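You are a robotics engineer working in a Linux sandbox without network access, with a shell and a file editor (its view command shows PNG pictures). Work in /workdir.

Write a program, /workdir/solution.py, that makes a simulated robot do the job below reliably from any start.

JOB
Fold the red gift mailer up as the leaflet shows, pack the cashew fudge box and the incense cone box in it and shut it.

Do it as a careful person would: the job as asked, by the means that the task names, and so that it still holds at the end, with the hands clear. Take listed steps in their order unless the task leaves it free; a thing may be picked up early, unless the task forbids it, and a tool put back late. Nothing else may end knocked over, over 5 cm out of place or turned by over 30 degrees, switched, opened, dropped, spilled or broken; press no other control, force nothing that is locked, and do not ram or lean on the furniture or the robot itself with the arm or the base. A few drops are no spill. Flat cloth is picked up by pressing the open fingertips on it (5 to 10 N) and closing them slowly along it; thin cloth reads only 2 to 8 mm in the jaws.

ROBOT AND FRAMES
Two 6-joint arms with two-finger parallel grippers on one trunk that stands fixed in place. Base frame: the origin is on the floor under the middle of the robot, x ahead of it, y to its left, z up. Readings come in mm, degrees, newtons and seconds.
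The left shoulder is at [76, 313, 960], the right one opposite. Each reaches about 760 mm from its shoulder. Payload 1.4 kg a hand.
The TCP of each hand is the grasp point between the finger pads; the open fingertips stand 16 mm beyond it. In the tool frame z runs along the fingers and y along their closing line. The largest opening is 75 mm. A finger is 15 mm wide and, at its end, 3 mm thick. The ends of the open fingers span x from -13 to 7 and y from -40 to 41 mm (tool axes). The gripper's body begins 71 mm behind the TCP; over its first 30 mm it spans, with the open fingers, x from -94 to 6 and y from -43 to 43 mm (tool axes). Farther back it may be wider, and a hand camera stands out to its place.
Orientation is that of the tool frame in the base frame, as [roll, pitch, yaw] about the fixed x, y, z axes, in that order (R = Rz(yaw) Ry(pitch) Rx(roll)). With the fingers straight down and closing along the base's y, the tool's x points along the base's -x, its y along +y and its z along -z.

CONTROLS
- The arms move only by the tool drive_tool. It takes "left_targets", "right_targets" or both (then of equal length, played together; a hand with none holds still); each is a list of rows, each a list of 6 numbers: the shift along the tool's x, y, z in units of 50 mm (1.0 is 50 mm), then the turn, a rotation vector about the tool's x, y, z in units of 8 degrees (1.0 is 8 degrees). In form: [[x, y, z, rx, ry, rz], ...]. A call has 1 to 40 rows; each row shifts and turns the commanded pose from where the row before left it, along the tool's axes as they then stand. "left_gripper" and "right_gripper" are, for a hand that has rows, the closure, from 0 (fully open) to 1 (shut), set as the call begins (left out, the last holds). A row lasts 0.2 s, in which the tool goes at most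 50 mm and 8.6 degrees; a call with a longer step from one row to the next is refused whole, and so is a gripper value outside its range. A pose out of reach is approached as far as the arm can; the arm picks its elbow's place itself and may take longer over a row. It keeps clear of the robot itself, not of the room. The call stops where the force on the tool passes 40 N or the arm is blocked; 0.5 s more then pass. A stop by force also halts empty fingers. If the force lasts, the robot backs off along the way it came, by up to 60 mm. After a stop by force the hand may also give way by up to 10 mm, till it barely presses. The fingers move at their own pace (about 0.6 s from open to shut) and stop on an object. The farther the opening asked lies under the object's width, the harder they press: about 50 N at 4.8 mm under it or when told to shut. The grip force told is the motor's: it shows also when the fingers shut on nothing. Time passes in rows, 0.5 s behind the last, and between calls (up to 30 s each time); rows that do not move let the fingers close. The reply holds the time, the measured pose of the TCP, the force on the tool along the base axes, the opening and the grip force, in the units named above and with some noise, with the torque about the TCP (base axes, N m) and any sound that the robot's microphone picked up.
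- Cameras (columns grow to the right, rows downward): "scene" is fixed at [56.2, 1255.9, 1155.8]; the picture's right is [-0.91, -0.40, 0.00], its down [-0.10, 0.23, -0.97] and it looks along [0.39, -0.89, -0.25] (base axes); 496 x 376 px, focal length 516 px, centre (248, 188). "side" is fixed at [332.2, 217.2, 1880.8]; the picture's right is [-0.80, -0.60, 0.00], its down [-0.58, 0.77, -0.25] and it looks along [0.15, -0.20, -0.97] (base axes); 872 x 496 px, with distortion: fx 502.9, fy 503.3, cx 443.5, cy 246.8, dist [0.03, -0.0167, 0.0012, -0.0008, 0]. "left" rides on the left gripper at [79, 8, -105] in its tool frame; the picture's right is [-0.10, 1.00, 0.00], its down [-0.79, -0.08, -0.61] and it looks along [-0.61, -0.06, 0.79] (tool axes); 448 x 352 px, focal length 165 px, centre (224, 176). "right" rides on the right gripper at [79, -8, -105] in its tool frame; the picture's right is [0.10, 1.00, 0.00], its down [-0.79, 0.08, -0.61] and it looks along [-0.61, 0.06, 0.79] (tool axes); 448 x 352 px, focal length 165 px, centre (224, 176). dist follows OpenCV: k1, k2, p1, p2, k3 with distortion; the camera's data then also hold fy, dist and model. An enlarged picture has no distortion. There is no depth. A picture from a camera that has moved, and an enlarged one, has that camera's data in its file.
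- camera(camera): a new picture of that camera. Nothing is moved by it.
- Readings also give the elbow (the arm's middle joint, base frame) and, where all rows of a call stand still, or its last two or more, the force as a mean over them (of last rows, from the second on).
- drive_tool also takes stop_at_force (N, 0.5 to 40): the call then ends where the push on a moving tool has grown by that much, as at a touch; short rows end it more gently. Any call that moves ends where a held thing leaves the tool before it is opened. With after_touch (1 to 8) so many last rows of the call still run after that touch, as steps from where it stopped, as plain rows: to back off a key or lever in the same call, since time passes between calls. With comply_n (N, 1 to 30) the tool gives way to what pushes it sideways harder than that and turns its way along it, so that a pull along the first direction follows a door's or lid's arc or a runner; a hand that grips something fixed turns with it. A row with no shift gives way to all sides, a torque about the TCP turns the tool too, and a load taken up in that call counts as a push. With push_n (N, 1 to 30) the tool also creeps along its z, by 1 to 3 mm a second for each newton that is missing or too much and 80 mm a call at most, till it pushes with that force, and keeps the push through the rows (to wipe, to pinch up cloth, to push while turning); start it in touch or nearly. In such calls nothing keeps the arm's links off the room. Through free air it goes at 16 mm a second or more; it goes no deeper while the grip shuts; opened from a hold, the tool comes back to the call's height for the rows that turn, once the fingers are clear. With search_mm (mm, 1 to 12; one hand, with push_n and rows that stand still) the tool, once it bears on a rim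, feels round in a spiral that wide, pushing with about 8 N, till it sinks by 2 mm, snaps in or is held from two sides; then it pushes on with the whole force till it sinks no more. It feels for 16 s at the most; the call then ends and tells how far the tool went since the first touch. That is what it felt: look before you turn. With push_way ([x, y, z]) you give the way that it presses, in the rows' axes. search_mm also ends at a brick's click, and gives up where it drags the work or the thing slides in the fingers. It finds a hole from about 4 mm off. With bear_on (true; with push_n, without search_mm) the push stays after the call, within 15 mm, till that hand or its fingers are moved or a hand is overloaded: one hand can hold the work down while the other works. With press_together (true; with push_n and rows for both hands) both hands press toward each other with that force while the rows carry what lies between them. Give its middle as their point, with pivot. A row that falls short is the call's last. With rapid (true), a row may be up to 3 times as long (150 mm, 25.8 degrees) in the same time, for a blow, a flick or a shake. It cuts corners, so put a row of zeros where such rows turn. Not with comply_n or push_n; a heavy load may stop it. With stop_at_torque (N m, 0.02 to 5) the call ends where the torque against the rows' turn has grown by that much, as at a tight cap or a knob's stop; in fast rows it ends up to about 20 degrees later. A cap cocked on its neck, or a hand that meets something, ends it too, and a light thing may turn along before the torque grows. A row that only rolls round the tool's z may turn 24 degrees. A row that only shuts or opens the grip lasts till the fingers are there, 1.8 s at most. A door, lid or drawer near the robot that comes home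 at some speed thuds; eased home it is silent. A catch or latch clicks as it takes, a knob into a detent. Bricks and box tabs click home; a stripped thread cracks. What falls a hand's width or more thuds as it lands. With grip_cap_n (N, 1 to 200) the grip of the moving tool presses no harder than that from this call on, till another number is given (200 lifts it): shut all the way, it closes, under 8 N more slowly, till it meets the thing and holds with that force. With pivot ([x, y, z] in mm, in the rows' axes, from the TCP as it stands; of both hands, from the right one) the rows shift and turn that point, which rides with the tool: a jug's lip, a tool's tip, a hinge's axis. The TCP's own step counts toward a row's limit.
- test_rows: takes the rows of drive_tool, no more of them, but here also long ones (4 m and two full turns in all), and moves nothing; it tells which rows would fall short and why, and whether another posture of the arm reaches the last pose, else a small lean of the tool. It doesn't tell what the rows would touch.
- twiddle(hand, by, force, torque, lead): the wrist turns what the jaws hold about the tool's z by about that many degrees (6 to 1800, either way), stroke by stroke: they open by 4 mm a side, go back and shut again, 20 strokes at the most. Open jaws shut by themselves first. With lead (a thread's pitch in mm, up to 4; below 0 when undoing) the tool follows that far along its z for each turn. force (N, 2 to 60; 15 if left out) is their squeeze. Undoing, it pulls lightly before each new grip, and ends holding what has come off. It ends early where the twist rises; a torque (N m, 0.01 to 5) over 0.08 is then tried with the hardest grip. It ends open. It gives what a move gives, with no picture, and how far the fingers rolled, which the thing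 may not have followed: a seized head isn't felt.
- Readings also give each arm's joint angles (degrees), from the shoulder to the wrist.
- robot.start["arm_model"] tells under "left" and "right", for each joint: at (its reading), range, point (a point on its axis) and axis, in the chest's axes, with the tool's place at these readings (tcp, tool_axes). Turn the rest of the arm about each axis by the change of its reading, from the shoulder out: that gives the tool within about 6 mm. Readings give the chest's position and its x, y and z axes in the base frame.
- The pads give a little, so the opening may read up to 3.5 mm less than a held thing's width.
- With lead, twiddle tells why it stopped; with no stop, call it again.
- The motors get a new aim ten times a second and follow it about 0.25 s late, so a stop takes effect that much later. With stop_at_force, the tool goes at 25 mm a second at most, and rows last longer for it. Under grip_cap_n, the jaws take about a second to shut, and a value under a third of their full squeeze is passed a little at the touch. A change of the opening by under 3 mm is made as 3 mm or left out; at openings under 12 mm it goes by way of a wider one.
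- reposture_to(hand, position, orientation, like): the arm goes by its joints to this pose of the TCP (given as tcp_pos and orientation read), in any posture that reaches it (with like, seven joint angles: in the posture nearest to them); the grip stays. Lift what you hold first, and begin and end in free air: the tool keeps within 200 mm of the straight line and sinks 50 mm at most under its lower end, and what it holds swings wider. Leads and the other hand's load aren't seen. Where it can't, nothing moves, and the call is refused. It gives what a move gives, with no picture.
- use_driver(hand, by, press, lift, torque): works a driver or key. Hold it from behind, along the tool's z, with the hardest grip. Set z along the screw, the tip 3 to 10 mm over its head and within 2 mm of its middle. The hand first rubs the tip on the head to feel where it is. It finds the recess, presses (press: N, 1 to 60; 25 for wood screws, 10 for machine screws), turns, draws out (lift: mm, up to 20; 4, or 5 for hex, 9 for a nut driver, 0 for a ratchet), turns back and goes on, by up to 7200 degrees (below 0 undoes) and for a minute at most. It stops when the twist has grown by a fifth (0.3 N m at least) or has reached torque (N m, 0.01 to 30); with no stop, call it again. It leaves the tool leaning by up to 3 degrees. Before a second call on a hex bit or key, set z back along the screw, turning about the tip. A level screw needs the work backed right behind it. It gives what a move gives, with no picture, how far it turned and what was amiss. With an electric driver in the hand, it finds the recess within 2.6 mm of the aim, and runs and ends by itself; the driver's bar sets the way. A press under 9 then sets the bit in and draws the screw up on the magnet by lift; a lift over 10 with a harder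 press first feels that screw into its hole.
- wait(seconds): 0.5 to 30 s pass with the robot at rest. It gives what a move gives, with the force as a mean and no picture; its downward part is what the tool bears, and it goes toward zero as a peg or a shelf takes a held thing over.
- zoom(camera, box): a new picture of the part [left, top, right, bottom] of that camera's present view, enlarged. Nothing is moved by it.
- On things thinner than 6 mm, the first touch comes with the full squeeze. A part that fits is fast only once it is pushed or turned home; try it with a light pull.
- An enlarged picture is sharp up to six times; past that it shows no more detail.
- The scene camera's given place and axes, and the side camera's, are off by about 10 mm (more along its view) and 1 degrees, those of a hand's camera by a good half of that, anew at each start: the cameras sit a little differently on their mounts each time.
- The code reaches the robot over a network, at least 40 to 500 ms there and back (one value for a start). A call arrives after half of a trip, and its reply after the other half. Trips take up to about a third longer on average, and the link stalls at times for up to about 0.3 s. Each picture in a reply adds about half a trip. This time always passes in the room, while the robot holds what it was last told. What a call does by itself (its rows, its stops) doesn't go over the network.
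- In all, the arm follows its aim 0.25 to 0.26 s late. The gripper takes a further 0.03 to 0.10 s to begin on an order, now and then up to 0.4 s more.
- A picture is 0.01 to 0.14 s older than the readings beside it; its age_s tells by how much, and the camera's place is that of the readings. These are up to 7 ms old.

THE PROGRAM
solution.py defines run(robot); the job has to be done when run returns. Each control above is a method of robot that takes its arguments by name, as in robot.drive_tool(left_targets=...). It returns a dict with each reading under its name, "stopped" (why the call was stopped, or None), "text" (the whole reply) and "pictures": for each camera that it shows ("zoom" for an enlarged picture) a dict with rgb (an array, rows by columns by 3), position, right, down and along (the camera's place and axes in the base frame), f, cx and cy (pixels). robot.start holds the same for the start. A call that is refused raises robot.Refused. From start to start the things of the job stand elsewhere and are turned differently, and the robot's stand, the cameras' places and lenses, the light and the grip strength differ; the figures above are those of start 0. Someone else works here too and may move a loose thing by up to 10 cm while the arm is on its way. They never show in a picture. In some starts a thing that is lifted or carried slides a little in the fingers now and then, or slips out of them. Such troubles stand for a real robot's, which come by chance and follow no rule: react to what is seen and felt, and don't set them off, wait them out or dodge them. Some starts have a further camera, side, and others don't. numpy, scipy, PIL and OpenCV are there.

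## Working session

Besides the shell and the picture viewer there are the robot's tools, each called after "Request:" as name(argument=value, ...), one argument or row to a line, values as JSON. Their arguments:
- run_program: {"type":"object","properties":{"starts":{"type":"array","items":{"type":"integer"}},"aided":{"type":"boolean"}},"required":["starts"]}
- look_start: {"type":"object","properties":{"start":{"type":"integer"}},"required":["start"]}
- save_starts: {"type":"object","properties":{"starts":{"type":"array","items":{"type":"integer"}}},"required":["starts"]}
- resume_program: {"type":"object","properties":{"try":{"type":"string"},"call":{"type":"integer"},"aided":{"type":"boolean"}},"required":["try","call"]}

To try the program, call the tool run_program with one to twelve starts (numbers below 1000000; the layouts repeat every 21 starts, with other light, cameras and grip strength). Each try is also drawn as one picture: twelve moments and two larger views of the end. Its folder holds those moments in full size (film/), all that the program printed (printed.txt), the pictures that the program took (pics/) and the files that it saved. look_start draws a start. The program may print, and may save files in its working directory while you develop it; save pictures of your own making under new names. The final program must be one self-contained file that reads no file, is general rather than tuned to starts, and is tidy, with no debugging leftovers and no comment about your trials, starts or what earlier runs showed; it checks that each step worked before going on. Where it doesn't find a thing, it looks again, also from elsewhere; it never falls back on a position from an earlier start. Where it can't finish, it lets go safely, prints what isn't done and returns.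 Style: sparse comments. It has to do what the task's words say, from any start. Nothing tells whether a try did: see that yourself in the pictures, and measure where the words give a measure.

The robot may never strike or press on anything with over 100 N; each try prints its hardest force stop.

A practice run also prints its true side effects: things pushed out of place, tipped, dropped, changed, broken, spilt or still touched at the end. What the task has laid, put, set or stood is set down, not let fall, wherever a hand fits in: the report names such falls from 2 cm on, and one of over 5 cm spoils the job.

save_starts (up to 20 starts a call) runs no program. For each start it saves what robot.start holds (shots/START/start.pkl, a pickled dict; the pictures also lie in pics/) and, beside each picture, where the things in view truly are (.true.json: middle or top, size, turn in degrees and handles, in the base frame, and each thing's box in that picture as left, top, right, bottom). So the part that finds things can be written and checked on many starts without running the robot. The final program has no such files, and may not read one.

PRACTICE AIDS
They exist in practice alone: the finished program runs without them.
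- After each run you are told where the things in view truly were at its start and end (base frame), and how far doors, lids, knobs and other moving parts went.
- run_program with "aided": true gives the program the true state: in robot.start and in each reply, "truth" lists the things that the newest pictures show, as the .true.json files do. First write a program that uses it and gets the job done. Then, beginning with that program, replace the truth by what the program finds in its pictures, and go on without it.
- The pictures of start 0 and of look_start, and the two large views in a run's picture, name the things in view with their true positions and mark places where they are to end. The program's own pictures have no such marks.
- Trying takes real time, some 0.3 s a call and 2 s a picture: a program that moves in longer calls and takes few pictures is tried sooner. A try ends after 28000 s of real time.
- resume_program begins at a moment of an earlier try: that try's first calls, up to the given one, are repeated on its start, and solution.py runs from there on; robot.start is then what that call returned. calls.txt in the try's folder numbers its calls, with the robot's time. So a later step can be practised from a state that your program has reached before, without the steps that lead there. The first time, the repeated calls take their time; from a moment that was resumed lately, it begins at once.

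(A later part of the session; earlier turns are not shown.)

```bash
cd /workdir && cat src/a_core.py src/b_arm.py
```

```text
import contextlib
import copy
import re
from functools import partial

import cv2
import numpy as np
from scipy.ndimage import distance_transform_edt
from scipy.optimize import least_squares
from scipy.sparse.csgraph import dijkstra
from scipy.spatial import cKDTree
from scipy.spatial.transform import Rotation

HANDS = ("left", "right")
EX, EY, EZ = np.eye(3)


class Failed(Exception):
    pass


# ---------------------------------------------------------------- geometry

def vec(*a):
    return np.array(a if len(a) > 1 else a[0], float)


def norm(v):
    return np.linalg.norm(v, axis=-1)


def unit(v):
    v = vec(v)
    return v / np.maximum(norm(v), 1e-9)[..., None]


def sind(a):
    return np.sin(np.radians(a))


def cosd(a):
    return np.cos(np.radians(a))


def atand(y, x):
    return np.degrees(np.arctan2(y, x))


def wrap(a):
    return (a + 180) % 360 - 180


def rot(v):
    return Rotation.from_rotvec(np.radians(v)).as_matrix()


def rotvec(R):
    return np.degrees(Rotation.from_matrix(R).as_rotvec())


def about(axis, a):
    """Turn by a (degrees, may be an array) about coordinate axis 0, 1 or 2."""
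    a = np.asarray(a, float)
    i, j = (axis + 1) % 3, (axis + 2) % 3
    R = np.zeros(a.shape + (3, 3))
    R[..., axis, axis] = 1
    R[..., i, i] = R[..., j, j] = cosd(a)
    R[..., j, i] = sind(a)
    R[..., i, j] = -R[..., j, i]
    return R


def pose(R=np.eye(3), p=(0, 0, 0)):
    p = vec(p)
    T = np.zeros(np.broadcast_shapes(R.shape[:-2], p.shape[:-1]) + (4, 4))
    T[..., :3, :3], T[..., :3, 3], T[..., 3, 3] = R, p, 1
    return T


def shift(*p):
    return pose(p=vec(*p))


def nudge(x):
    return pose(rot(x[3:6]), x[:3])


def flat_pose(x, y, yaw, z=0.0):
    return pose(about(2, yaw), (x, y, z))


def yaw_of(T):
    return atand(T[1, 0], T[0, 0])


def inv(T):
    R = np.swapaxes(T[..., :3, :3], -1, -2)
    return pose(R, -(R @ T[..., :3, 3:])[..., 0])


def carry(T, P):
    return vec(P) @ T[:3, :3].T + T[:3, 3]


def blend(S, T, f):
    R = S[:3, :3] @ rot(f * rotvec(S[:3, :3].T @ T[:3, :3]))
    return pose(R, S[:3, 3] + f * (T[:3, 3] - S[:3, 3]))


def facing(z, x):
    """Tool axes with the fingers along z and their straight edge toward x."""
    z = unit(z)
    x = unit(vec(x) - z * (z @ vec(x)))
    return np.c_[x, np.cross(z, x), z]



def lean(x, y, edge):
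    """Tool axes: fingers down, their ends tilted toward x and y, their straight edge facing a bearing."""
    return rot((y, -x, 0)) @ about(2, edge) @ facing(-EZ, EX)


def apart(S, T):
    """How far the corners of a thing of the mailer's size lie apart between two places."""
    return norm(S[:3, 3] - T[:3, 3]) + 2 * norm(rotvec(S[:3, :3].T @ T[:3, :3]))


def climb(score, x, steps):
    """Pattern search for the highest score."""
    best = score(x)
    for step in steps:
        for _ in range(8):
            tries = x + step * np.r_[np.eye(len(x)), -np.eye(len(x))]
            scores = [score(t) for t in tries]
            if max(scores) <= best:
                break
            x, best = tries[np.argmax(scores)], max(scores)
    return x, best

# -------------------------------------------------------------------- arms

JOINTS = [0, 1, 3, 4, 5, 6]
LOWEST = vec(-140, -60, 24, -85, 6, -114)
HIGHEST = vec(165, 112, 168, 85, 174, 114)
STIFFNESS = vec(1.4, 1.4, 1.4, 0.175, 0.175, 0.175)  # N m per degree
FLANGE = vec([[0, 0, 1], [0, 1, 0], [-1, 0, 0]])
WRIST = vec(-44, 0, -166.3)
TIP = vec(0, 0, 16)

# Error model of an arm: base pose, joint zeros, play, sag and camera mount.
ERROR_MEAN = np.r_[np.zeros(12), 0, .1, .05, .15, .12, .2, 0, .02, .02, .35, .35, 0, np.zeros(6)]
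ERROR_SPREAD = np.r_[8, 8, 8, 1, 1.2, 1, .7, 1.2, 1.2, 2.5, 2.5, 2.5,
                     .15, .01, .01, .1, .1, .2, .001, .03, .03, .2, .2, .001, 7, 7, 9, .6, .6, .6]


class Arm:
    def __init__(self, name, model, chest):
        self.name = name
        self.side = 1 if name == "left" else -1
        self.root = vec(*model["point"][0][:2], model["point"][1][2]) + chest
        self.error = ERROR_MEAN.copy()
        self.mount = np.eye(4)
        self.q = self.goal = self.sent = None
        self.way = np.zeros(6)
        self.bias = np.zeros(6)
        self.force = np.zeros(3)
        self.point = TIP
        self.opening = self.width = 75.0
        self.load = np.zeros((0, 4))
        self.adrift = True

    def chain(self, q):
        """Tool pose, joint points and joint axes of the ideal arm."""
        q = np.moveaxis(vec(q), -1, 0)
        R1 = about(2, -self.side * q[0])
        R2, R3, R4 = (R1 @ about(1, a) for a in (q[1], q[1] + q[2] - 90, q[1] + q[2] + q[3] - 90))
        R5 = R4 @ about(2, self.side * (q[4] - 90))
        R = R5 @ about(0, -self.side * q[5]) @ FLANGE
        shoulder = self.root + 20 * R1[..., 0]
        elbow = shoulder + 264 * R2[..., 2]
        cuff = elbow + R3 @ vec(245, 0, 60)
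        wrist = cuff + 74 * R4[..., 0]
        points = np.stack([self.root + 0 * elbow, shoulder, elbow, cuff, wrist, wrist], -2)
        axes = np.stack([-self.side * R1[..., 2], R1[..., 1], R1[..., 1], R1[..., 1],
                         self.side * R4[..., 2], -self.side * R5[..., 0]], -2)
        return pose(R, wrist - R @ WRIST), points, axes

    def solve(self, T):
        """Joint angles of the ideal arm; the elbow reads under its limit where T is too far."""
        R = T[..., :3, :3]
        w = T[..., :3, 3] + R @ WRIST - self.root
        turn = atand(w[..., 1], w[..., 0])
        L = about(2, -turn) @ R @ FLANGE.T
        pitch = atand(-L[..., 2, 0], L[..., 0, 0])
        swing = np.degrees(np.arcsin(np.clip(L[..., 1, 0], -1, 1)))
        roll = atand(-L[..., 1, 2], L[..., 1, 1])
        r = np.hypot(w[..., 0], w[..., 1]) - 20 - 74 * cosd(pitch)
        z = w[..., 2] + 74 * sind(pitch)
        fore = np.hypot(245, 60)
        c = (r * r + z * z - 264 ** 2 - fore ** 2) / (2 * 264 * fore)
        bend = np.degrees(np.arccos(np.clip(c, -1, 1)))
        q2 = atand(r, z) - atand(fore * sind(bend), 264 + fore * cosd(bend))
        q3 = bend + atand(60, 245)
        return np.stack([-self.side * turn, q2, q3 - 100 * np.maximum(c - 1, 0), pitch + 90 - q2 - q3,
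                         90 + self.side * swing, -self.side * roll], -1)

    def weight(self, q):
        """Torque of gravity on each joint."""
        T, P, X = self.chain(q)
        P = np.moveaxis(P, -2, 0)
        hand = T[..., :3, 3] + T[..., :3, :3] @ vec(-42, 0, -92)
        links = [(0, P[0]), (1.24, (P[1] + P[2]) / 2), (.85, (P[2] + P[3]) / 2),
                 (.46, (P[3] + 3 * P[4]) / 4), (.35, P[4]), (.55, hand)]
        arms = np.stack([sum(m * (c - P[i]) for m, c in links[i:]) for i in range(6)], -2)
        return 9.81e-3 * (X[..., 1] * arms[..., 0] - X[..., 0] * arms[..., 1])

    def slack(self, q, way, error):
        load = self.weight(q)
        play = np.tanh(load / 0.02)
        play[..., 0] = way
        return error[6:12] + error[12:18] * play + error[18:24] * load

    def footing(self, error):
        return shift(self.root) @ nudge(error[:6]) @ shift(-self.root)

    def model(self, q, way, error):
        return self.footing(error) @ self.chain(q + self.slack(q, way, error))[0]

    def tool(self, q=None):
        """Where the tool truly is at the motor angles q."""
        return self.model(self.q if q is None else q, 0, self.error)

    def angles(self, T):
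        q = self.solve(inv(self.footing(self.error)) @ T)
        return q - self.slack(q - self.error[6:12], 0, self.error)

    def reach(self, poses):
        """Motor angles that put the working point at the poses; at a joint's limit the hand leans a little."""
        def miss(q, T):
            D = inv(T) @ self.tool(q) @ shift(self.point)
            return np.r_[D[:3, 3], 0.3 * rotvec(D[:3, :3])]

        angles = self.angles(vec(poses) @ shift(-self.point))
        for q, T in zip(angles, poses):
            if room_in_joints(q).min() < 1:
                fit = least_squares(miss, np.clip(q, LOWEST + 2, HIGHEST - 2), args=(T,), bounds=(LOWEST + 1, HIGHEST - 1),
                                    ftol=1e-3)
                if norm(fit.fun) > 4.5:
                    raise Failed(f"a place is beyond the {self.name} arm's reach")
                q[:] = fit.x
        return angles

    def eye(self, q=None):
        return self.tool(q) @ self.mount @ nudge(self.error[24:])

    def at(self, point=None):
        return carry(self.tool(), self.point if point is None else point)

    def lever(self, q, point):
        """Motion of a tool point (m) per radian of each joint."""
        T, P, X = self.chain(q)
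        return np.cross(X, carry(T, point) - P) / 1000

    def friction(self, q):
        return vec(.37, .45 + .115 * abs(self.weight(q)[1]), 1, .9, .8, .7)

    def command(self, q, force):
        """Motor aims that hold q against friction while the tool pushes with force."""
        aim = q + self.way * self.friction(q) - vec(0, .25, 0, .1, 0, 0) + self.bias
        aim += self.lever(q, self.point) @ force / STIFFNESS
        return np.clip(aim, LOWEST - 2.5, HIGHEST + 2.5)

    def push(self):
        """Force that the tool exerts, from how far the three big joints trail their aims."""
        lag = (self.sent - self.q - self.way * self.friction(self.q) + vec(0, .25, 0, .1, 0, 0)) * STIFFNESS
        trust = 1 / (STIFFNESS * self.friction(self.q))
        return np.linalg.lstsq(self.lever(self.q, self.point) * trust[:, None], lag * trust, rcond=None)[0]


def room_in_joints(q):
    return np.minimum(q - LOWEST, HIGHEST - q)


class Body:
    """Moves both arms along true poses, making up for their friction and softness."""

    def __init__(self, robot):
        self.robot = robot
        start = robot.start
        self.arms = {h: Arm(h, start["arm_model"][h], np.round(start["chest position"])) for h in HANDS}
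        self.left, self.right = self.arms.values()
        self.heard = ""
        self.read(start)
        for h, arm in self.arms.items():
            arm.goal = arm.sent = arm.q
            picture = start["pictures"][h]
            arm.mount = inv(arm.chain(arm.q)[0]) @ pose(facing(picture["along"], picture["right"]), picture["position"])

    def other(self, arm):
        return self.right if arm is self.left else self.left

    def read(self, reply):
        for h, arm in self.arms.items():
            R = Rotation.from_euler("xyz", reply[h + "_orientation"], degrees=True).as_matrix()
            arm.q = arm.solve(pose(R, reply[h + "_tcp_pos"]))
            arm.width = reply[h + "_gripper_width"]
        self.reply = reply

    def reposture(self, arm, q):
        T = arm.chain(q)[0]
        angles = Rotation.from_matrix(T[:3, :3]).as_euler("xyz", degrees=True)
        self.read(self.robot.reposture_to(hand=arm.name, position=T[:3, 3].tolist(), orientation=angles.tolist(),
                                          like=np.insert(q, 2, 0).tolist()))
        arm.sent, arm.adrift = q, False

    def anchor(self, arm):
        """Make the measured pose the commanded one, which is unknown after a stop or a shortfall."""
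        with contextlib.suppress(self.robot.Refused):
            self.reposture(arm, arm.q)

    def rows(self, arm, plan, fade):
        rows = []
        for q, arm.force in plan:
            arm.way = np.clip(arm.way + (q - arm.goal) / 0.12, -1, 1)
            arm.bias *= np.exp(-np.abs(q - arm.goal) / fade)
            aim = arm.command(q, arm.force)
            for parts in range(1, 40):
                T = arm.chain(np.linspace(arm.sent, aim, parts + 1))[0]
                D = inv(T[:-1]) @ T[1:]
                steps = np.c_[D[:, :3, 3] / 50, rotvec(D[:, :3, :3]) / 8]
                if norm(steps.reshape(-1, 3)).max() < 0.99:
                    break
            rows += steps.tolist()
            arm.goal, arm.sent = q, aim
        return rows

    def drive(self, arm, plan=(), rest=0, fade=3, **options):
        """plan: motor angles and force for each row; rest: rows that stand still after them."""
        stops = list(plan) + [plan[-1] if plan else (arm.goal, arm.force)] * max(rest, not plan)
        rows, other = self.rows(arm, stops, fade), self.other(arm)
        for i in range(0, len(rows), 40):
            self.read(self.robot.drive_tool(**options, **{
                arm.name + "_targets": rows[i:i + 40], arm.name + "_gripper": float(np.clip(1 - arm.opening / 75, 0, 1))}))
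            self.heard += self.reply["text"]
            short = vec(re.findall(r"short by ([\d.]+) mm and ([\d.]+) deg", self.reply["text"])).reshape(-1, 2)
            reason = self.reply["stopped"] or "falls short" * bool((short > (4.5, 12)).any())
            if reason:
                for each in (arm, other):
                    each.sent, each.adrift = each.q, True
                if "left the tool" in reason and not len(arm.load):
                    if norm(other.force):
                        self.drive(other)
                    return self.drive(arm, plan[np.argmin([norm(q - arm.q) for q, _ in plan] + [np.inf]):], rest, fade, **options)
                for each in (arm, other):
                    self.anchor(each)
                    each.goal, each.way, each.force = each.q, np.zeros(6), np.zeros(3)
                raise Failed("an arm " + reason)
            arm.adrift |= short.size > 0
        if short.size and norm(arm.force) < 4:
            self.anchor(arm)

    def track(self, arm, way, step=12.0, turn=6.0):
        """Rows through poses of the arm's working point; each is T or (T, force)."""
        S, F = arm.tool(arm.goal) @ shift(arm.point), arm.force
        poses, forces = [], []
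        for item in way:
            T, G = item if isinstance(item, tuple) else (item, np.zeros(3))
            n = int(np.ceil(max(norm(T[:3, 3] - S[:3, 3]) / step, norm(rotvec(S[:3, :3].T @ T[:3, :3])) / turn,
                                norm(G - F) / 2.5, 1)))
            for f in np.arange(1, n + 1) / n:
                poses.append(blend(S, T, f))
                forces.append(F + f * (G - F))
            S, F = T, G
        return list(zip(arm.reach(poses), forces))

    def move(self, arm, *way, step=12.0, turn=6.0, rest=0):
        self.drive(arm, self.track(arm, way, step, turn), rest)

    def follow(self, arm, *way, most=3.0, step=8.0):
        """Move from stop to stop, adding up to the force most for what the arm has trailed."""
        for stop in way:
            self.drive(arm, self.track(arm, [stop], step), fade=25)
            limit = most * norm(arm.lever(arm.q, arm.point)) / STIFFNESS + 0.3
            arm.bias = np.clip(arm.bias + 0.6 * (arm.goal - arm.q), -limit, limit)

    def swing(self, arm, *stops):
        """Move by the joints through the stops, slowing down toward the last."""
        stops = vec([arm.goal, *stops])
        way = np.r_[0, np.abs(np.diff(stops, axis=0)).max(1).cumsum()]
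        left = np.r_[0, 0.6, 2, 4.3, 7.4, np.arange(11.4, way[-1], 5)]
        rows = np.transpose([np.interp(way[-1] - left[left <= way[-1]][::-1], way, q) for q in stops.T])
        self.drive(arm, [(q, np.zeros(3)) for q in rows])

    def settle(self, arm, within=1.2, tries=4):
        for _ in range(tries):
            if norm(arm.at() - carry(arm.tool(arm.goal), arm.point)) < within:
                return
            miss = arm.goal - arm.q
            off = np.abs(miss) * norm(arm.lever(arm.q, arm.point)) * 17.5 > within / 2
            back = off & (miss * arm.way < 0.9 * np.abs(miss))
            arm.bias = np.where(back, 0, arm.bias + 0.8 * np.clip(miss, -1, 1) * off)
            arm.way = np.where(off, np.sign(miss), arm.way)
            self.drive(arm)

    def grip(self, arm, opening, rest=3, **options):
        arm.opening = opening
        self.drive(arm, rest=rest, **options)
```

```bash
cd /workdir && cat src/f_job.py
```

```text
# -------------------------------------------------- work on the mailer, in its frame

def at(p, R, force=(0, 0, 0)):
    return pose(R, p), vec(force)


class Flap:
    """A fingertip's poses and forces in polar coordinates about a crease."""

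    def __init__(self, arm, folds, name, along):
        parent, hinge, axis, _ = PANELS[name]
        self.arm = arm
        self.frame = panel_poses(folds)[parent] @ pose(facing(EZ, axis), hinge + along * np.abs(axis))
        self.axes = self.frame[:3, :3]

    def polar(self, angle, radius, R, inward=0, across=0, up=0):
        _, out, round_ = (self.axes @ about(0, angle)).T
        return at(self.frame[:3, 3] + radius * out + up * EZ, R, across * round_ - inward * out)

    def arc(self, angle, radius, hand, inward=0, across=0, up=0):
        """hand: tilt toward the crease, dip of one corner of the fingertip, turn."""
        tilt, dip, turn = (*hand, 0, 0)[:3]
        R = about(2, -turn * self.arm.side) @ lean(0, -tilt, 90 + 90 * self.arm.side) @ about(1, dip)
        return self.polar(angle, radius, self.axes @ R, inward, across, up)


class Bench:
    """Looking at the mailer, reaching it and holding it."""

    def __init__(self, robot):
        self.body = Body(robot)
        self.left, self.right = self.body.left, self.body.right
        self.mailer = self.table = self.holder = None
        self.cameras, self.laid = [], {}

    def views(self):
        return ([take_view(self.body, arm) for arm in self.body.arms.values()]
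                + [camera.view(self.mailer.dots()) for camera in self.cameras])

    def overviews(self):
        return [camera.view(block((220, 850), (-480, 600), [self.table.z])) for camera in self.cameras]

    def look(self, *unsure):
        """Find the mailer anew, and the angles of the folds named."""
        mailer, share = fit_mailer(self.views(), self.mailer, unsure)
        if share < 0.5:
            raise Failed("the mailer does not look as expected")
        self.mailer = mailer

    def world(self, stop):
        T, force = stop if isinstance(stop, tuple) else (stop, np.zeros(3))
        return self.mailer.place @ T, self.mailer.place[:3, :3] @ force

    def where(self, arm, q=None):
        return inv(self.mailer.place) @ arm.tool(q) @ shift(arm.point)

    def read(self, flap):
        _, y, z = carry(inv(flap.frame), self.where(flap.arm)[:3, 3])
        return atand(z, y), np.hypot(y, z)

    def move(self, arm, *way, **pace):
        self.body.move(arm, *map(self.world, way), **pace)

    def follow(self, arm, *way, **pace):
        self.body.follow(arm, *map(self.world, way), **pace)

    def go(self, arm, q):
        if np.abs(q - arm.goal).max() > 0.5 or abs(arm.width - arm.opening) > 5:
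            if arm.adrift:
                self.body.anchor(arm)
            other = self.body.other(arm)
            stops = [arm.goal, *Space(arm, self.table.z, self.mailer.dots(), other, [other.goal]).route(arm.goal, q)]
            self.body.swing(arm, *stops[1:])
            if norm(arm.push()) > 12:
                self.body.swing(arm, *stops[-2::-1])
                raise Failed(f"the {arm.name} arm has met something on its way")

    def park(self, arm, turn=0):
        arm.opening = 75
        self.go(arm, PARK + (turn, 0, 0, 0, 0, 0))

    def travel(self, arm, stop):
        """Bring the arm's working point to a pose through free air."""
        self.go(arm, arm.reach([self.world(stop)[0]])[0])

    def approach(self, *stops):
        """Travel to the mailer, and after it if it has been moved meanwhile."""
        for _ in range(3):
            before = self.mailer.place
            for arm, stop in stops:
                self.travel(arm, stop)
            self.look()
            if apart(before, self.mailer.place) < 14:
                return
            if apart(before, self.mailer.place) > 50:
                break
        raise Failed("the mailer has been moved")

    def press_on(self, arm, spot, R, force):
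        self.move(arm, at((*spot, 12), R), at((*spot, 4), R, (0, 0, -5)), at((*spot, 4), R, force))

    def lift_off(self, arm, *way, up=90):
        T = self.where(arm)
        self.move(arm, (T, arm.force * (0, 0, 0.7)), T, *(way or [shift(0, 0, up) @ T]))

    def pinch(self, arm, T, opening, back):
        arm.opening, arm.point = opening, TIP
        self.approach((arm, T @ shift(0, 0, -back)))
        self.move(arm, T, step=8)
        self.body.grip(arm, 0, 4, grip_cap_n=200)
        if not 1 < arm.width < 6:
            raise Failed("the card is not in the jaws")

    def let_go(self, arm, opening=40, back=55):
        self.body.grip(arm, opening)
        self.move(arm, self.where(arm, arm.goal) @ shift(0, 0, -back))

    def clamp(self, arm, bear=15):
        """Hold the mailer down by its front wall."""
        if self.holder is not arm:
            self.unclamp()
            self.park(self.body.other(arm))
            self.pinch(arm, CLAMPS[arm.name], 40, 50)
            self.holder = arm
        if abs(arm.force[2] + bear) > 1:
            self.move(arm, (self.where(arm, arm.goal), -bear * EZ))

    def unclamp(self):
        if self.holder:
            self.clamp(self.holder, 0)
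            arm, self.holder = self.holder, None
            self.let_go(arm)

    def tow(self, arm, wish, margin=18, within=20):
        """Slide the mailer by its front wall to a free place near the wished one."""
        goal = self.table.spot(self.mailer, wish, margin)
        for _ in range(2):
            if apart(self.mailer.place, goal) < within:
                return
            self.clamp(arm, 0)
            self.park(self.body.other(arm))
            start, hold = self.mailer.place, self.where(arm, arm.goal)
            ways = [[pose(blend(start, goal, f)[:3, :3], blend(start, goal, f + lead * f * (1 - f))[:3, 3])
                     for f in np.linspace(0, 1, 9)] for lead in (0, 1.2, -1.2)]
            way = min(ways, key=lambda way: sum(self.table.lack(Mailer(T, self.mailer.folds)) for T in way))
            self.body.move(arm, *(way @ hold), step=10, turn=5)
            self.mailer.place = goal
            self.look()
            if norm((self.where(arm) - hold)[:3, 3]) > 12 or arm.width < 1:
                self.unclamp()

    def back_off(self):
        """Let go of everything and take both hands away."""
        arms = sorted(self.body.arms.values(), key=lambda arm: (arm is self.holder, norm(arm.force)))
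        busy = [arm for arm in arms if norm((arm.goal - PARK)[1:]) > 8]
        for arm in busy + [arm for arm in arms if arm not in busy]:
            with contextlib.suppress(Failed):
                if arm in busy:
                    T = self.where(arm)
                    self.move(arm, T)
                    arm.load = arm.load[:0]
                    if arm.width > arm.opening + 0.8:
                        self.body.grip(arm, max(arm.width + 7, 24))
                    self.move(arm, T @ shift(0, 0, -30))
                    self.move(arm, shift(0, 0, 20) @ T @ shift(0, 0, -60))
            with contextlib.suppress(Failed):
                self.park(arm)
        self.holder = None


CLAMPS = {"left": pose(lean(15, 0, 180), (-55, -61.5, 40)), "right": pose(lean(-28, 0, 0), (45, -61.5, 40))}
```

```bash
cd /workdir && sed -n 1,290p src/g_steps.py
```

```text
# --------------------------------------------------------------- the steps

ATTEMPTS = 5
LID_GIVE = 3.5  # mm per newton

# Where the arms reach the mailer best for each kind of work: x, y and turn.
FOR_WALLS, FOR_EARS, FOR_ROLLING = (433, 188, -4), (377, 250, -94), (400, 202, -92)
FOR_PACKING = (390, 140, -122), (382, 165, -120), (372, 190, -116)
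FOR_SHUTTING = (435, 200, -10)
FOR_WINGS = {"L": (415, 195, -80), "R": (415, 200, -92)}

# The hand's lean at each angle of a flap that it folds.
LEANS = {
    "earFL": [(-62, 10, 25, 15), (-20, 12, 30, 12), (20, 20, 27, 3), (70, 30, 10, 0), (110, 30, -3, -10),
              (160, 27, -13, -30)],
    "earBL": [(-62, 20, -5, -110), (-20, 22, -8, -100), (20, 38, 3, -75), (70, 38, 16, -60), (110, 34, 26, -43),
              (160, 28, 39, -28)],
    "earFR": [(-62, -14, 20, 0), (-20, -17, 26, 0), (20, -35, 30, 0), (70, -48, 15, -25), (110, -48, 3, -45),
              (160, -46, -8, -55)],
    "earBR": [(-62, -50, -10, -90), (-20, -45, -13, -90), (20, -41, 0, -105), (70, -40, 10, -120),
              (110, -35, 25, -135), (148, -31, 40, -138)],
    "wingL": [(-30, 20, -8, -75), (0, 25, -10, -75), (40, 28, -5, -60), (80, 28, 5, -45), (120, 25, 18, -30),
              (145, 25, 28, -15), (170, 25, 35, -15)],
    "wingR": [(-30, -40, -10, -150), (0, -45, -15, -150), (40, -35, -5, -150), (80, -28, 5, -150),
              (120, -25, 20, -140), (145, -25, 30, -135), (170, -30, 40, -145)]}


def lean_at(name, angle):
    angles, *columns = vec(LEANS[name]).T
    return lean(*[np.interp(angle, angles, column) for column in columns])


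class Job(Bench):
    """The steps of the leaflet; attempt counts the repeats of each."""

    def hand_of(self, name):
        return self.left if name[-1] == "L" else self.right

    def survey(self, attempt):
        self.mailer, views = Gauge(self.body).calibrate(10 + 3 * attempt)
        self.table, self.cameras = Table(views, self.mailer), []
        before, share = fit_mailer(views[:2], self.mailer, [])
        self.look()
        if share < 0.5 or apart(before.place, self.mailer.place) > 7:
            raise Failed("the blank has been moved")
        cameras = [FixedCamera(self.body, name) for name in self.body.robot.start["pictures"] if name not in HANDS]
        self.cameras = [camera for camera in cameras if camera.align(self.mailer)]
        wide = self.overviews()
        self.table = Table(views + 3 * wide, self.mailer)
        boxes = [spot_box(views[1::-1] + wide + views[:1:-1], name, self.mailer) for name in GOODS]
        if all(place is not None for place in boxes):
            self.table.mark_tray(*[place[:3, 3] for place in boxes])

    def slide_blank(self, attempt, within=20):
        arm, goal = self.left, self.table.spot(self.mailer, FOR_WALLS)
        for _ in range(7):
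            if apart(self.mailer.place, goal) < within + 6 * attempt:
                return
            leg, pad = plan_slide(arm, self.table, self.mailer, goal)
            arm.opening, arm.point = 75, TIP
            self.approach((arm, shift(0, 0, 65) @ pad))
            if apart(self.mailer.place, leg[0]) > 12:
                continue
            self.move(arm, shift(0, 0, 8) @ pad, (pad, -20 * EZ))
            way = leg @ pad
            ahead = unit(np.gradient(way[:, :3, 3], axis=0))
            self.body.move(arm, *zip(way, 7.5 * ahead - 20 * EZ), step=4)
            T = arm.tool() @ shift(TIP) @ inv(pad)
            self.mailer.place = flat_pose(*T[:2, 3], yaw_of(T), self.table.z)
            self.lift_off(arm, up=65)
            self.look()
        raise Failed("the blank does not come to its place")

    def ready(self, flap, length):
        flap.arm.opening, flap.arm.point = 75, vec(-5, 37.5 * flap.arm.side, 16)
        return flap.arm, flap.arc(0, length + 8, (5,), up=60)

    def scoop(self, flap, length):
        """Raise a flat flap's edge by friction and tilt one fingertip in under it."""
        arm, upright = flap.arm, (4.5, 0, 6)
        for push in (5, 5.8, 6.6):
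            self.move(arm, self.ready(flap, length)[1], flap.arc(0, length + 7, upright, up=6))
            self.move(arm, *[flap.arc(0, length + gap, upright, force, 3 - push, -1.5)
                             for gap, force in ((7, 0), (1, 3), (-1, push))], step=3)
            edge, lift = self.read(flap)[1], (push, 0.7, 12.5)
            if edge > length - 14:
                self.move(arm, flap.arc(0, edge, upright, push), *[flap.arc(0, edge, hand, *lift) for hand in (
                    upright, (3, -25, 8), (15, -25, 0))], step=3, turn=3)
                if self.read(flap)[1] > edge - 12:
                    break
            self.move(arm, shift(0, 0, 25) @ self.where(arm))
        else:
            raise Failed("the fingertip slips over the edge")
        for hand in ((30, -24, -6), (46, -20, -10), (52, -20, -8), (58, -18, -8)):
            self.move(arm, flap.arc(0, edge, hand, *lift), turn=3)
            if hand[0] > 40 and self.read(flap)[1] < edge - 4:
                return

    def crease_front(self, attempt):
        arm, other, R = self.right, self.left, lean(0, -30, 180)
        flap = Flap(arm, {}, "F", -70)
        self.slide_blank(attempt, 40)
        other.opening, other.point = 0, TIP
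        self.approach((other, at((-60, 80, 70), R)), self.ready(flap, 63))
        self.press_on(other, (-60, 80), R, (0, -3, -20))
        self.scoop(flap, 63)
        self.move(arm, flap.arc(0, 57, (54, -20, -8), 2, 0.7, 14), flap.arc(0, 48, (56, -15, -5), 1.5, 0.7, 12),
                  flap.arc(0, 47, (54, -12, -4), up=6), step=4, turn=3)
        self.lift_off(other, at((-60, 80, 38), R), at((-60, 5, 40), R))
        self.press_on(other, (-60, 5), R, (0, -3, -22))
        self.move(arm, flap.arc(15, 49, (50, -12, -4), 1, 5), step=4, turn=3)
        for force in (6, 8, 10, 12):
            self.move(arm, flap.arc(28, 52, (50, -8, -3), 1, force), step=4, turn=3)
            if self.read(flap)[0] > 26:
                break
        self.move(arm, flap.arc(43, 50, (50, -6), 0, 4.5), flap.arc(10, 55, (48,)), flap.arc(10, 75, (48,)),
                  flap.arc(40, 110, (40,)), step=6)
        self.lift_off(other)

    def crease_back(self, attempt):
        arm, other, R = self.left, self.right, lean(5, 38, 180)
        flap = Flap(arm, {}, "B", -40)
        self.slide_blank(attempt, 45)
        other.opening, other.point = 0, TIP
        self.approach(self.ready(flap, 239.3), (other, at((-40, -22, 70), R)))
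        self.press_on(other, (-40, -22), R, (0, 3, -22))
        self.scoop(flap, 239.3)
        self.move(arm, flap.arc(8, 236, (50, -20, -8), 2, 1.5), flap.arc(20, 230, (52, -25, -3), 1.5, 2),
                  flap.arc(35, 222, (50, -25), 1, 2), flap.arc(50, 220, (45, -25), 0, 1),
                  flap.arc(68, 220, (45, -25), 0, 1), step=8, turn=3)
        self.move(arm, *[flap.arc(a, 220, (48, -25)) for a in (55, 40, 20)], flap.arc(20, 260, (38, -25)))
        self.lift_off(other, up=60)

    def crank(self, flap, angles, radius, hand, force):
        """Push a wall round, harder where it trails."""
        for angle in angles:
            for _ in range(3):
                self.move(flap.arm, flap.arc(angle, radius, hand(angle), 0, force), step=7)
                lag = angle - self.read(flap)[0]
                force = np.clip(force + 0.15 * np.radians(lag) * radius, 0, 11)
                if lag < 15:
                    break

    def overfold(self, flap, radius, hand, top, slant):
        """Press a wall far past upright, so that it springs back to upright."""
        force, angle, way = 10, 138, flap.axes @ (0, -sind(slant), -cosd(slant))
        while angle < top - 1 and force < 32:
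            force = min(force + np.clip((top - angle) / 2, 2, 6), 32)
            self.move(flap.arm, (flap.arc(min(angle + 6, top), radius, hand)[0], force * way), rest=1)
            angle, reached = self.read(flap)
            if not radius - 20 < reached < radius + 15:
                break
        self.move(flap.arm, (flap.arc(145, radius, hand)[0], 7 * way))

    def raise_back(self, attempt):
        arm, other, R, hand = self.left, self.right, lean(0, 52, 180), (50, -33)
        flap, start = Flap(arm, {}, "B", -40), self.mailer.folds["B"]
        if start < 60:
            self.slide_blank(attempt, 50)
            angles = np.linspace(max(start - 12, 7), 92, 8)
            way = [flap.arc(angles[0], 265, hand)] + [flap.arc(a, 215, hand, 0, max(a - 20, 0) / 60) for a in angles]
        else:
            way = [flap.arc(min(start, 90) - 18, 140, hand)]
        arm.opening, other.opening, arm.point, other.point = 0, 0, TIP, TIP
        self.approach((arm, way[0]), (other, at((-40, -40, 55), R)))
        self.press_on(other, (-40, -40), R, (0, 3, -20))
        self.move(arm, *way, flap.arc(90, 140, hand, 1, 2), flap.arc(88, 56, hand, 2, 4))
        self.crank(flap, (100, 115, 130), 53, lambda a: (95 - a / 2, a / 4 - 42), 4.5)
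        self.move(arm, (flap.arc(135, 53, (28, -9))[0], vec(0, -3.3, -9)))
        self.lift_off(other, at((-40, -75, 38), R), at((-40, -150, 70), lean(0, 58, 180)),
                      at((20, -235, 80), lean(0, 40, 180)))
        self.mailer.folds["B"] = 145
        self.go(other, PARK)
        self.overfold(flap, 53, (20, -5), 162 + 4 * attempt, 18)
        self.move(arm, *[flap.arc(a, 55, (90 - a / 2, -15), (a - 85) / 25, (a - 85) / 16) for a in (130, 115, 100, 85)],
                  flap.arc(62, 65, (50, -20)), step=6)
        self.move(arm, self.where(arm, arm.goal) @ shift(0, 0, -60))

    def raise_front(self, attempt):
        arm, other, R = self.right, self.left, lean(11, 5, 180)
        flap, start = Flap(arm, {}, "F", -25), min(self.mailer.folds["F"], 85)
        low = max(8, start - 17)
        arm.opening, other.opening, arm.point, other.point = 0, 0, TIP, TIP
        self.approach((arm, flap.arc(max(40, low), 110, (45,))), (other, at((-62, -20, 70), R)))
        self.press_on(other, (-62, 12), R, (0, -2, -20))
        self.move(arm, flap.arc(low + 4, 80, (48,)), (flap.arc(0, 80, (48,))[0], -3 * EZ), step=7)
        floor = self.where(arm)[2, 3] - 1.5
        self.move(arm, *[flap.arc(low + a, r, (48,), up=floor) for a, r in ((0, 80), (-1, 72), (1, 58))])
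        self.move(arm, flap.arc(low + 2, 50, (51, -4), up=floor))
        self.crank(flap, np.arange(136, low + 10, -18)[::-1], 48, lambda a: (52, -4), 4.5 if start < 50 else 2)
        self.move(arm, (flap.arc(141, 50, (50, -4))[0], vec(0, 4, -11)))
        self.lift_off(other, at((-70, 8, 45), R), at((-85, -4, 80), R), at((-145, -12, 130), lean(5, 2, 180)))
        self.overfold(flap, 48, (34, -4), 162 + 4 * attempt, 13)
        self.move(arm, *[flap.arc(a, 50, (40, -4), (a - 85) / 25, (a - 85) / 14) for a in (130, 115, 100, 85)],
                  flap.arc(60, 55, (40,)), step=6)
        self.move(arm, flap.arc(60, 110, (30,)))

    def eased(self, arm, name, angles, way):
        other, start = self.body.other(arm), self.mailer.folds[name]
        poses = ease(arm, [self.world(stop)[0] for stop in way],
                     [self.mailer.bent(**{name: max(a + 8, start)}) for a in angles], other, [other.goal])
        return [(T, force) for T, (_, force) in zip(inv(self.mailer.place) @ poses, way)]

    def fold_ear(self, attempt, name):
        arm = self.hand_of(name)
        self.tow(self.left, FOR_EARS)
        self.clamp(self.body.other(arm))
        folds, top = self.mailer.folds, LEANS[name][-1][0] + 4 * attempt
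        start = min(folds[name], 90)

        def stop(a, radius, height):
            flap = Flap(arm, folds, name, WALLS[name[-2]] * (61.5 + height))
            return flap.polar(a, radius, lean_at(name, a), across=np.clip((a - start) / 50, 0, 1))

        angles = np.r_[start - 30, np.arange(top, start - 25, -20)[::-1]]
        arm.opening, arm.point = 0, TIP
        way = self.eased(arm, name, angles, [stop(start - 30, 47, 38)] + [
            stop(a, np.interp(a, (20, 100), (43, 38)), np.interp(a, (20, 65, top), (13, 21, 10))) for a in angles[1:]])
        self.travel(arm, way[0])
        self.follow(arm, *way[1:])
        back = [shift(0, 0, max(way[-1][0][2, 3] - T[2, 3], -5) * (a > 85)) @ T
                for a, (T, _) in zip(angles, way) if a > 45][::-1]
        self.move(arm, *back, shift(0, 0, 60) @ back[-1] @ shift(0, 0, -20))

    def crease_side(self, attempt, side):
        """One hand tips the mailer, so that a finger of the other gets under its side and can raise it."""
        arm, name, s = self.hand_of(side), "outer" + side, SIDES[side]
        other, flap, hand = self.body.other(arm), Flap(arm, {}, name, -13), (50, -20)
        self.tow(self.left, FOR_ROLLING if side == "L" else FOR_EARS)
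        self.clamp(other, 0)
        arm.opening, arm.point = 60, vec(-5, 30 * arm.side, 16)
        self.approach((arm, flap.arc(0, 155, hand, up=50)))
        hold = self.where(other, other.goal)
        self.move(other, pose(about(1, -s * (9 + attempt)), (-103 * s, 0, 5)) @ shift(103 * s, 0, 0) @ hold, step=5, turn=2)
        self.move(arm, flap.arc(0, 150, hand, up=18 + attempt), flap.arc(0, 112, hand, up=18 + attempt), step=8)
        self.move(other, (hold, vec(1.5 * s, 0, -15)))
        self.move(arm, flap.arc(20, 114, (52, -25), 1.5, 2), flap.arc(35, 114, (50, -25), 1, 2),
                  *[flap.arc(a, 112, (tilt, -25), 0, 1.5) for a, tilt in ((50, 45), (70, 32), (88, 25))], step=8, turn=3)
        self.move(arm, flap.arc(70, 112, (30, -25)), flap.arc(50, 112, (45, -25)), flap.arc(33, 114, (52, -25)),
                  flap.arc(33, 152, (50, -25)), step=10)

    def roll_side(self, attempt, side):
        """Stand the outer wall up, roll the inner wall over the ears and squeeze till both tabs click."""
        arm, s = self.hand_of(side), SIDES[side]
        self.tow(self.left, FOR_ROLLING)
        self.clamp(self.body.other(arm))

        def stop(inside, z, tilt=0, push=0, down=0, v=-8):
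            return at((s * (103.2 - inside), v, z), about(1, s * tilt) @ lean(0, 26, -90), (-s * push, 0, -down))

        def jaws(opening):
            arm.opening, arm.point = opening, vec(0, s * opening / 2, 16)

        low, tilt = min(self.mailer.folds["outer" + side], 55) - 11, 12 * (s > 0)
        jaws(56)
        self.travel(arm, stop(-145, 110, 25))
        self.move(arm, stop(-146 * cosd(low - 3), 146 * sind(low - 3), 28), stop(-116 * cosd(low), 116 * sind(low), 28),
                  stop(-76, 82, 28, 0.3, -0.3), stop(-44, 100, 24, 0.6), stop(-8, 105, 18, 1, 0.5), step=9)
        self.follow(arm, stop(10, 104, 14, 2.2, 2), stop(24, 98, 8 + tilt / 2, 2.8, 3.5), stop(35, 88, 4 + tilt, 2, 4),
                    stop(41, 76, tilt, 1, 4), stop(42, 65, tilt, 0, 4), most=5, step=5)
        for a in (115, 135, 150, 162):
            jaws(11 + 35 * sind(a))
            self.move(arm, stop(8 + 35 * sind(a), 68 + 35 * cosd(a), tilt * sind(a), 0, 4 * sind(a)), rest=1, step=5)
        self.body.heard, arm.point = "", TIP
        for z in (19, 35) * 3:
            arm.opening = 28
            self.move(arm, stop(5, z, v=-2), step=8, rest=1)
            self.body.grip(arm, 8, 5)
            self.move(arm, stop(3.5, z - 8, down=11, v=-2), step=3, rest=1)
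            self.move(arm, stop(3.5, z - 4, v=-2))
            if self.body.heard.count("click") > 1:
                break
        self.body.grip(arm, 36)
        self.move(arm, stop(3.5, 85, v=-8), stop(-25, 115, v=-35))

    def pack(self, attempt, name):
        arm = self.right
        self.unclamp()
        self.park(self.left, -25)
        if attempt and self.is_packed(name):
            return
        place = self.seek(name)
        self.make_room(name, place)
        place, hold = self.pick(name, place)
        try:
            self.body.move(arm, shift(0, 0, 45) @ place @ hold)
            self.approach((arm, self.berth(name, 90) @ hold))
            self.set_down(name, lambda z: self.mailer.place @ self.berth(name, z) @ hold)
```

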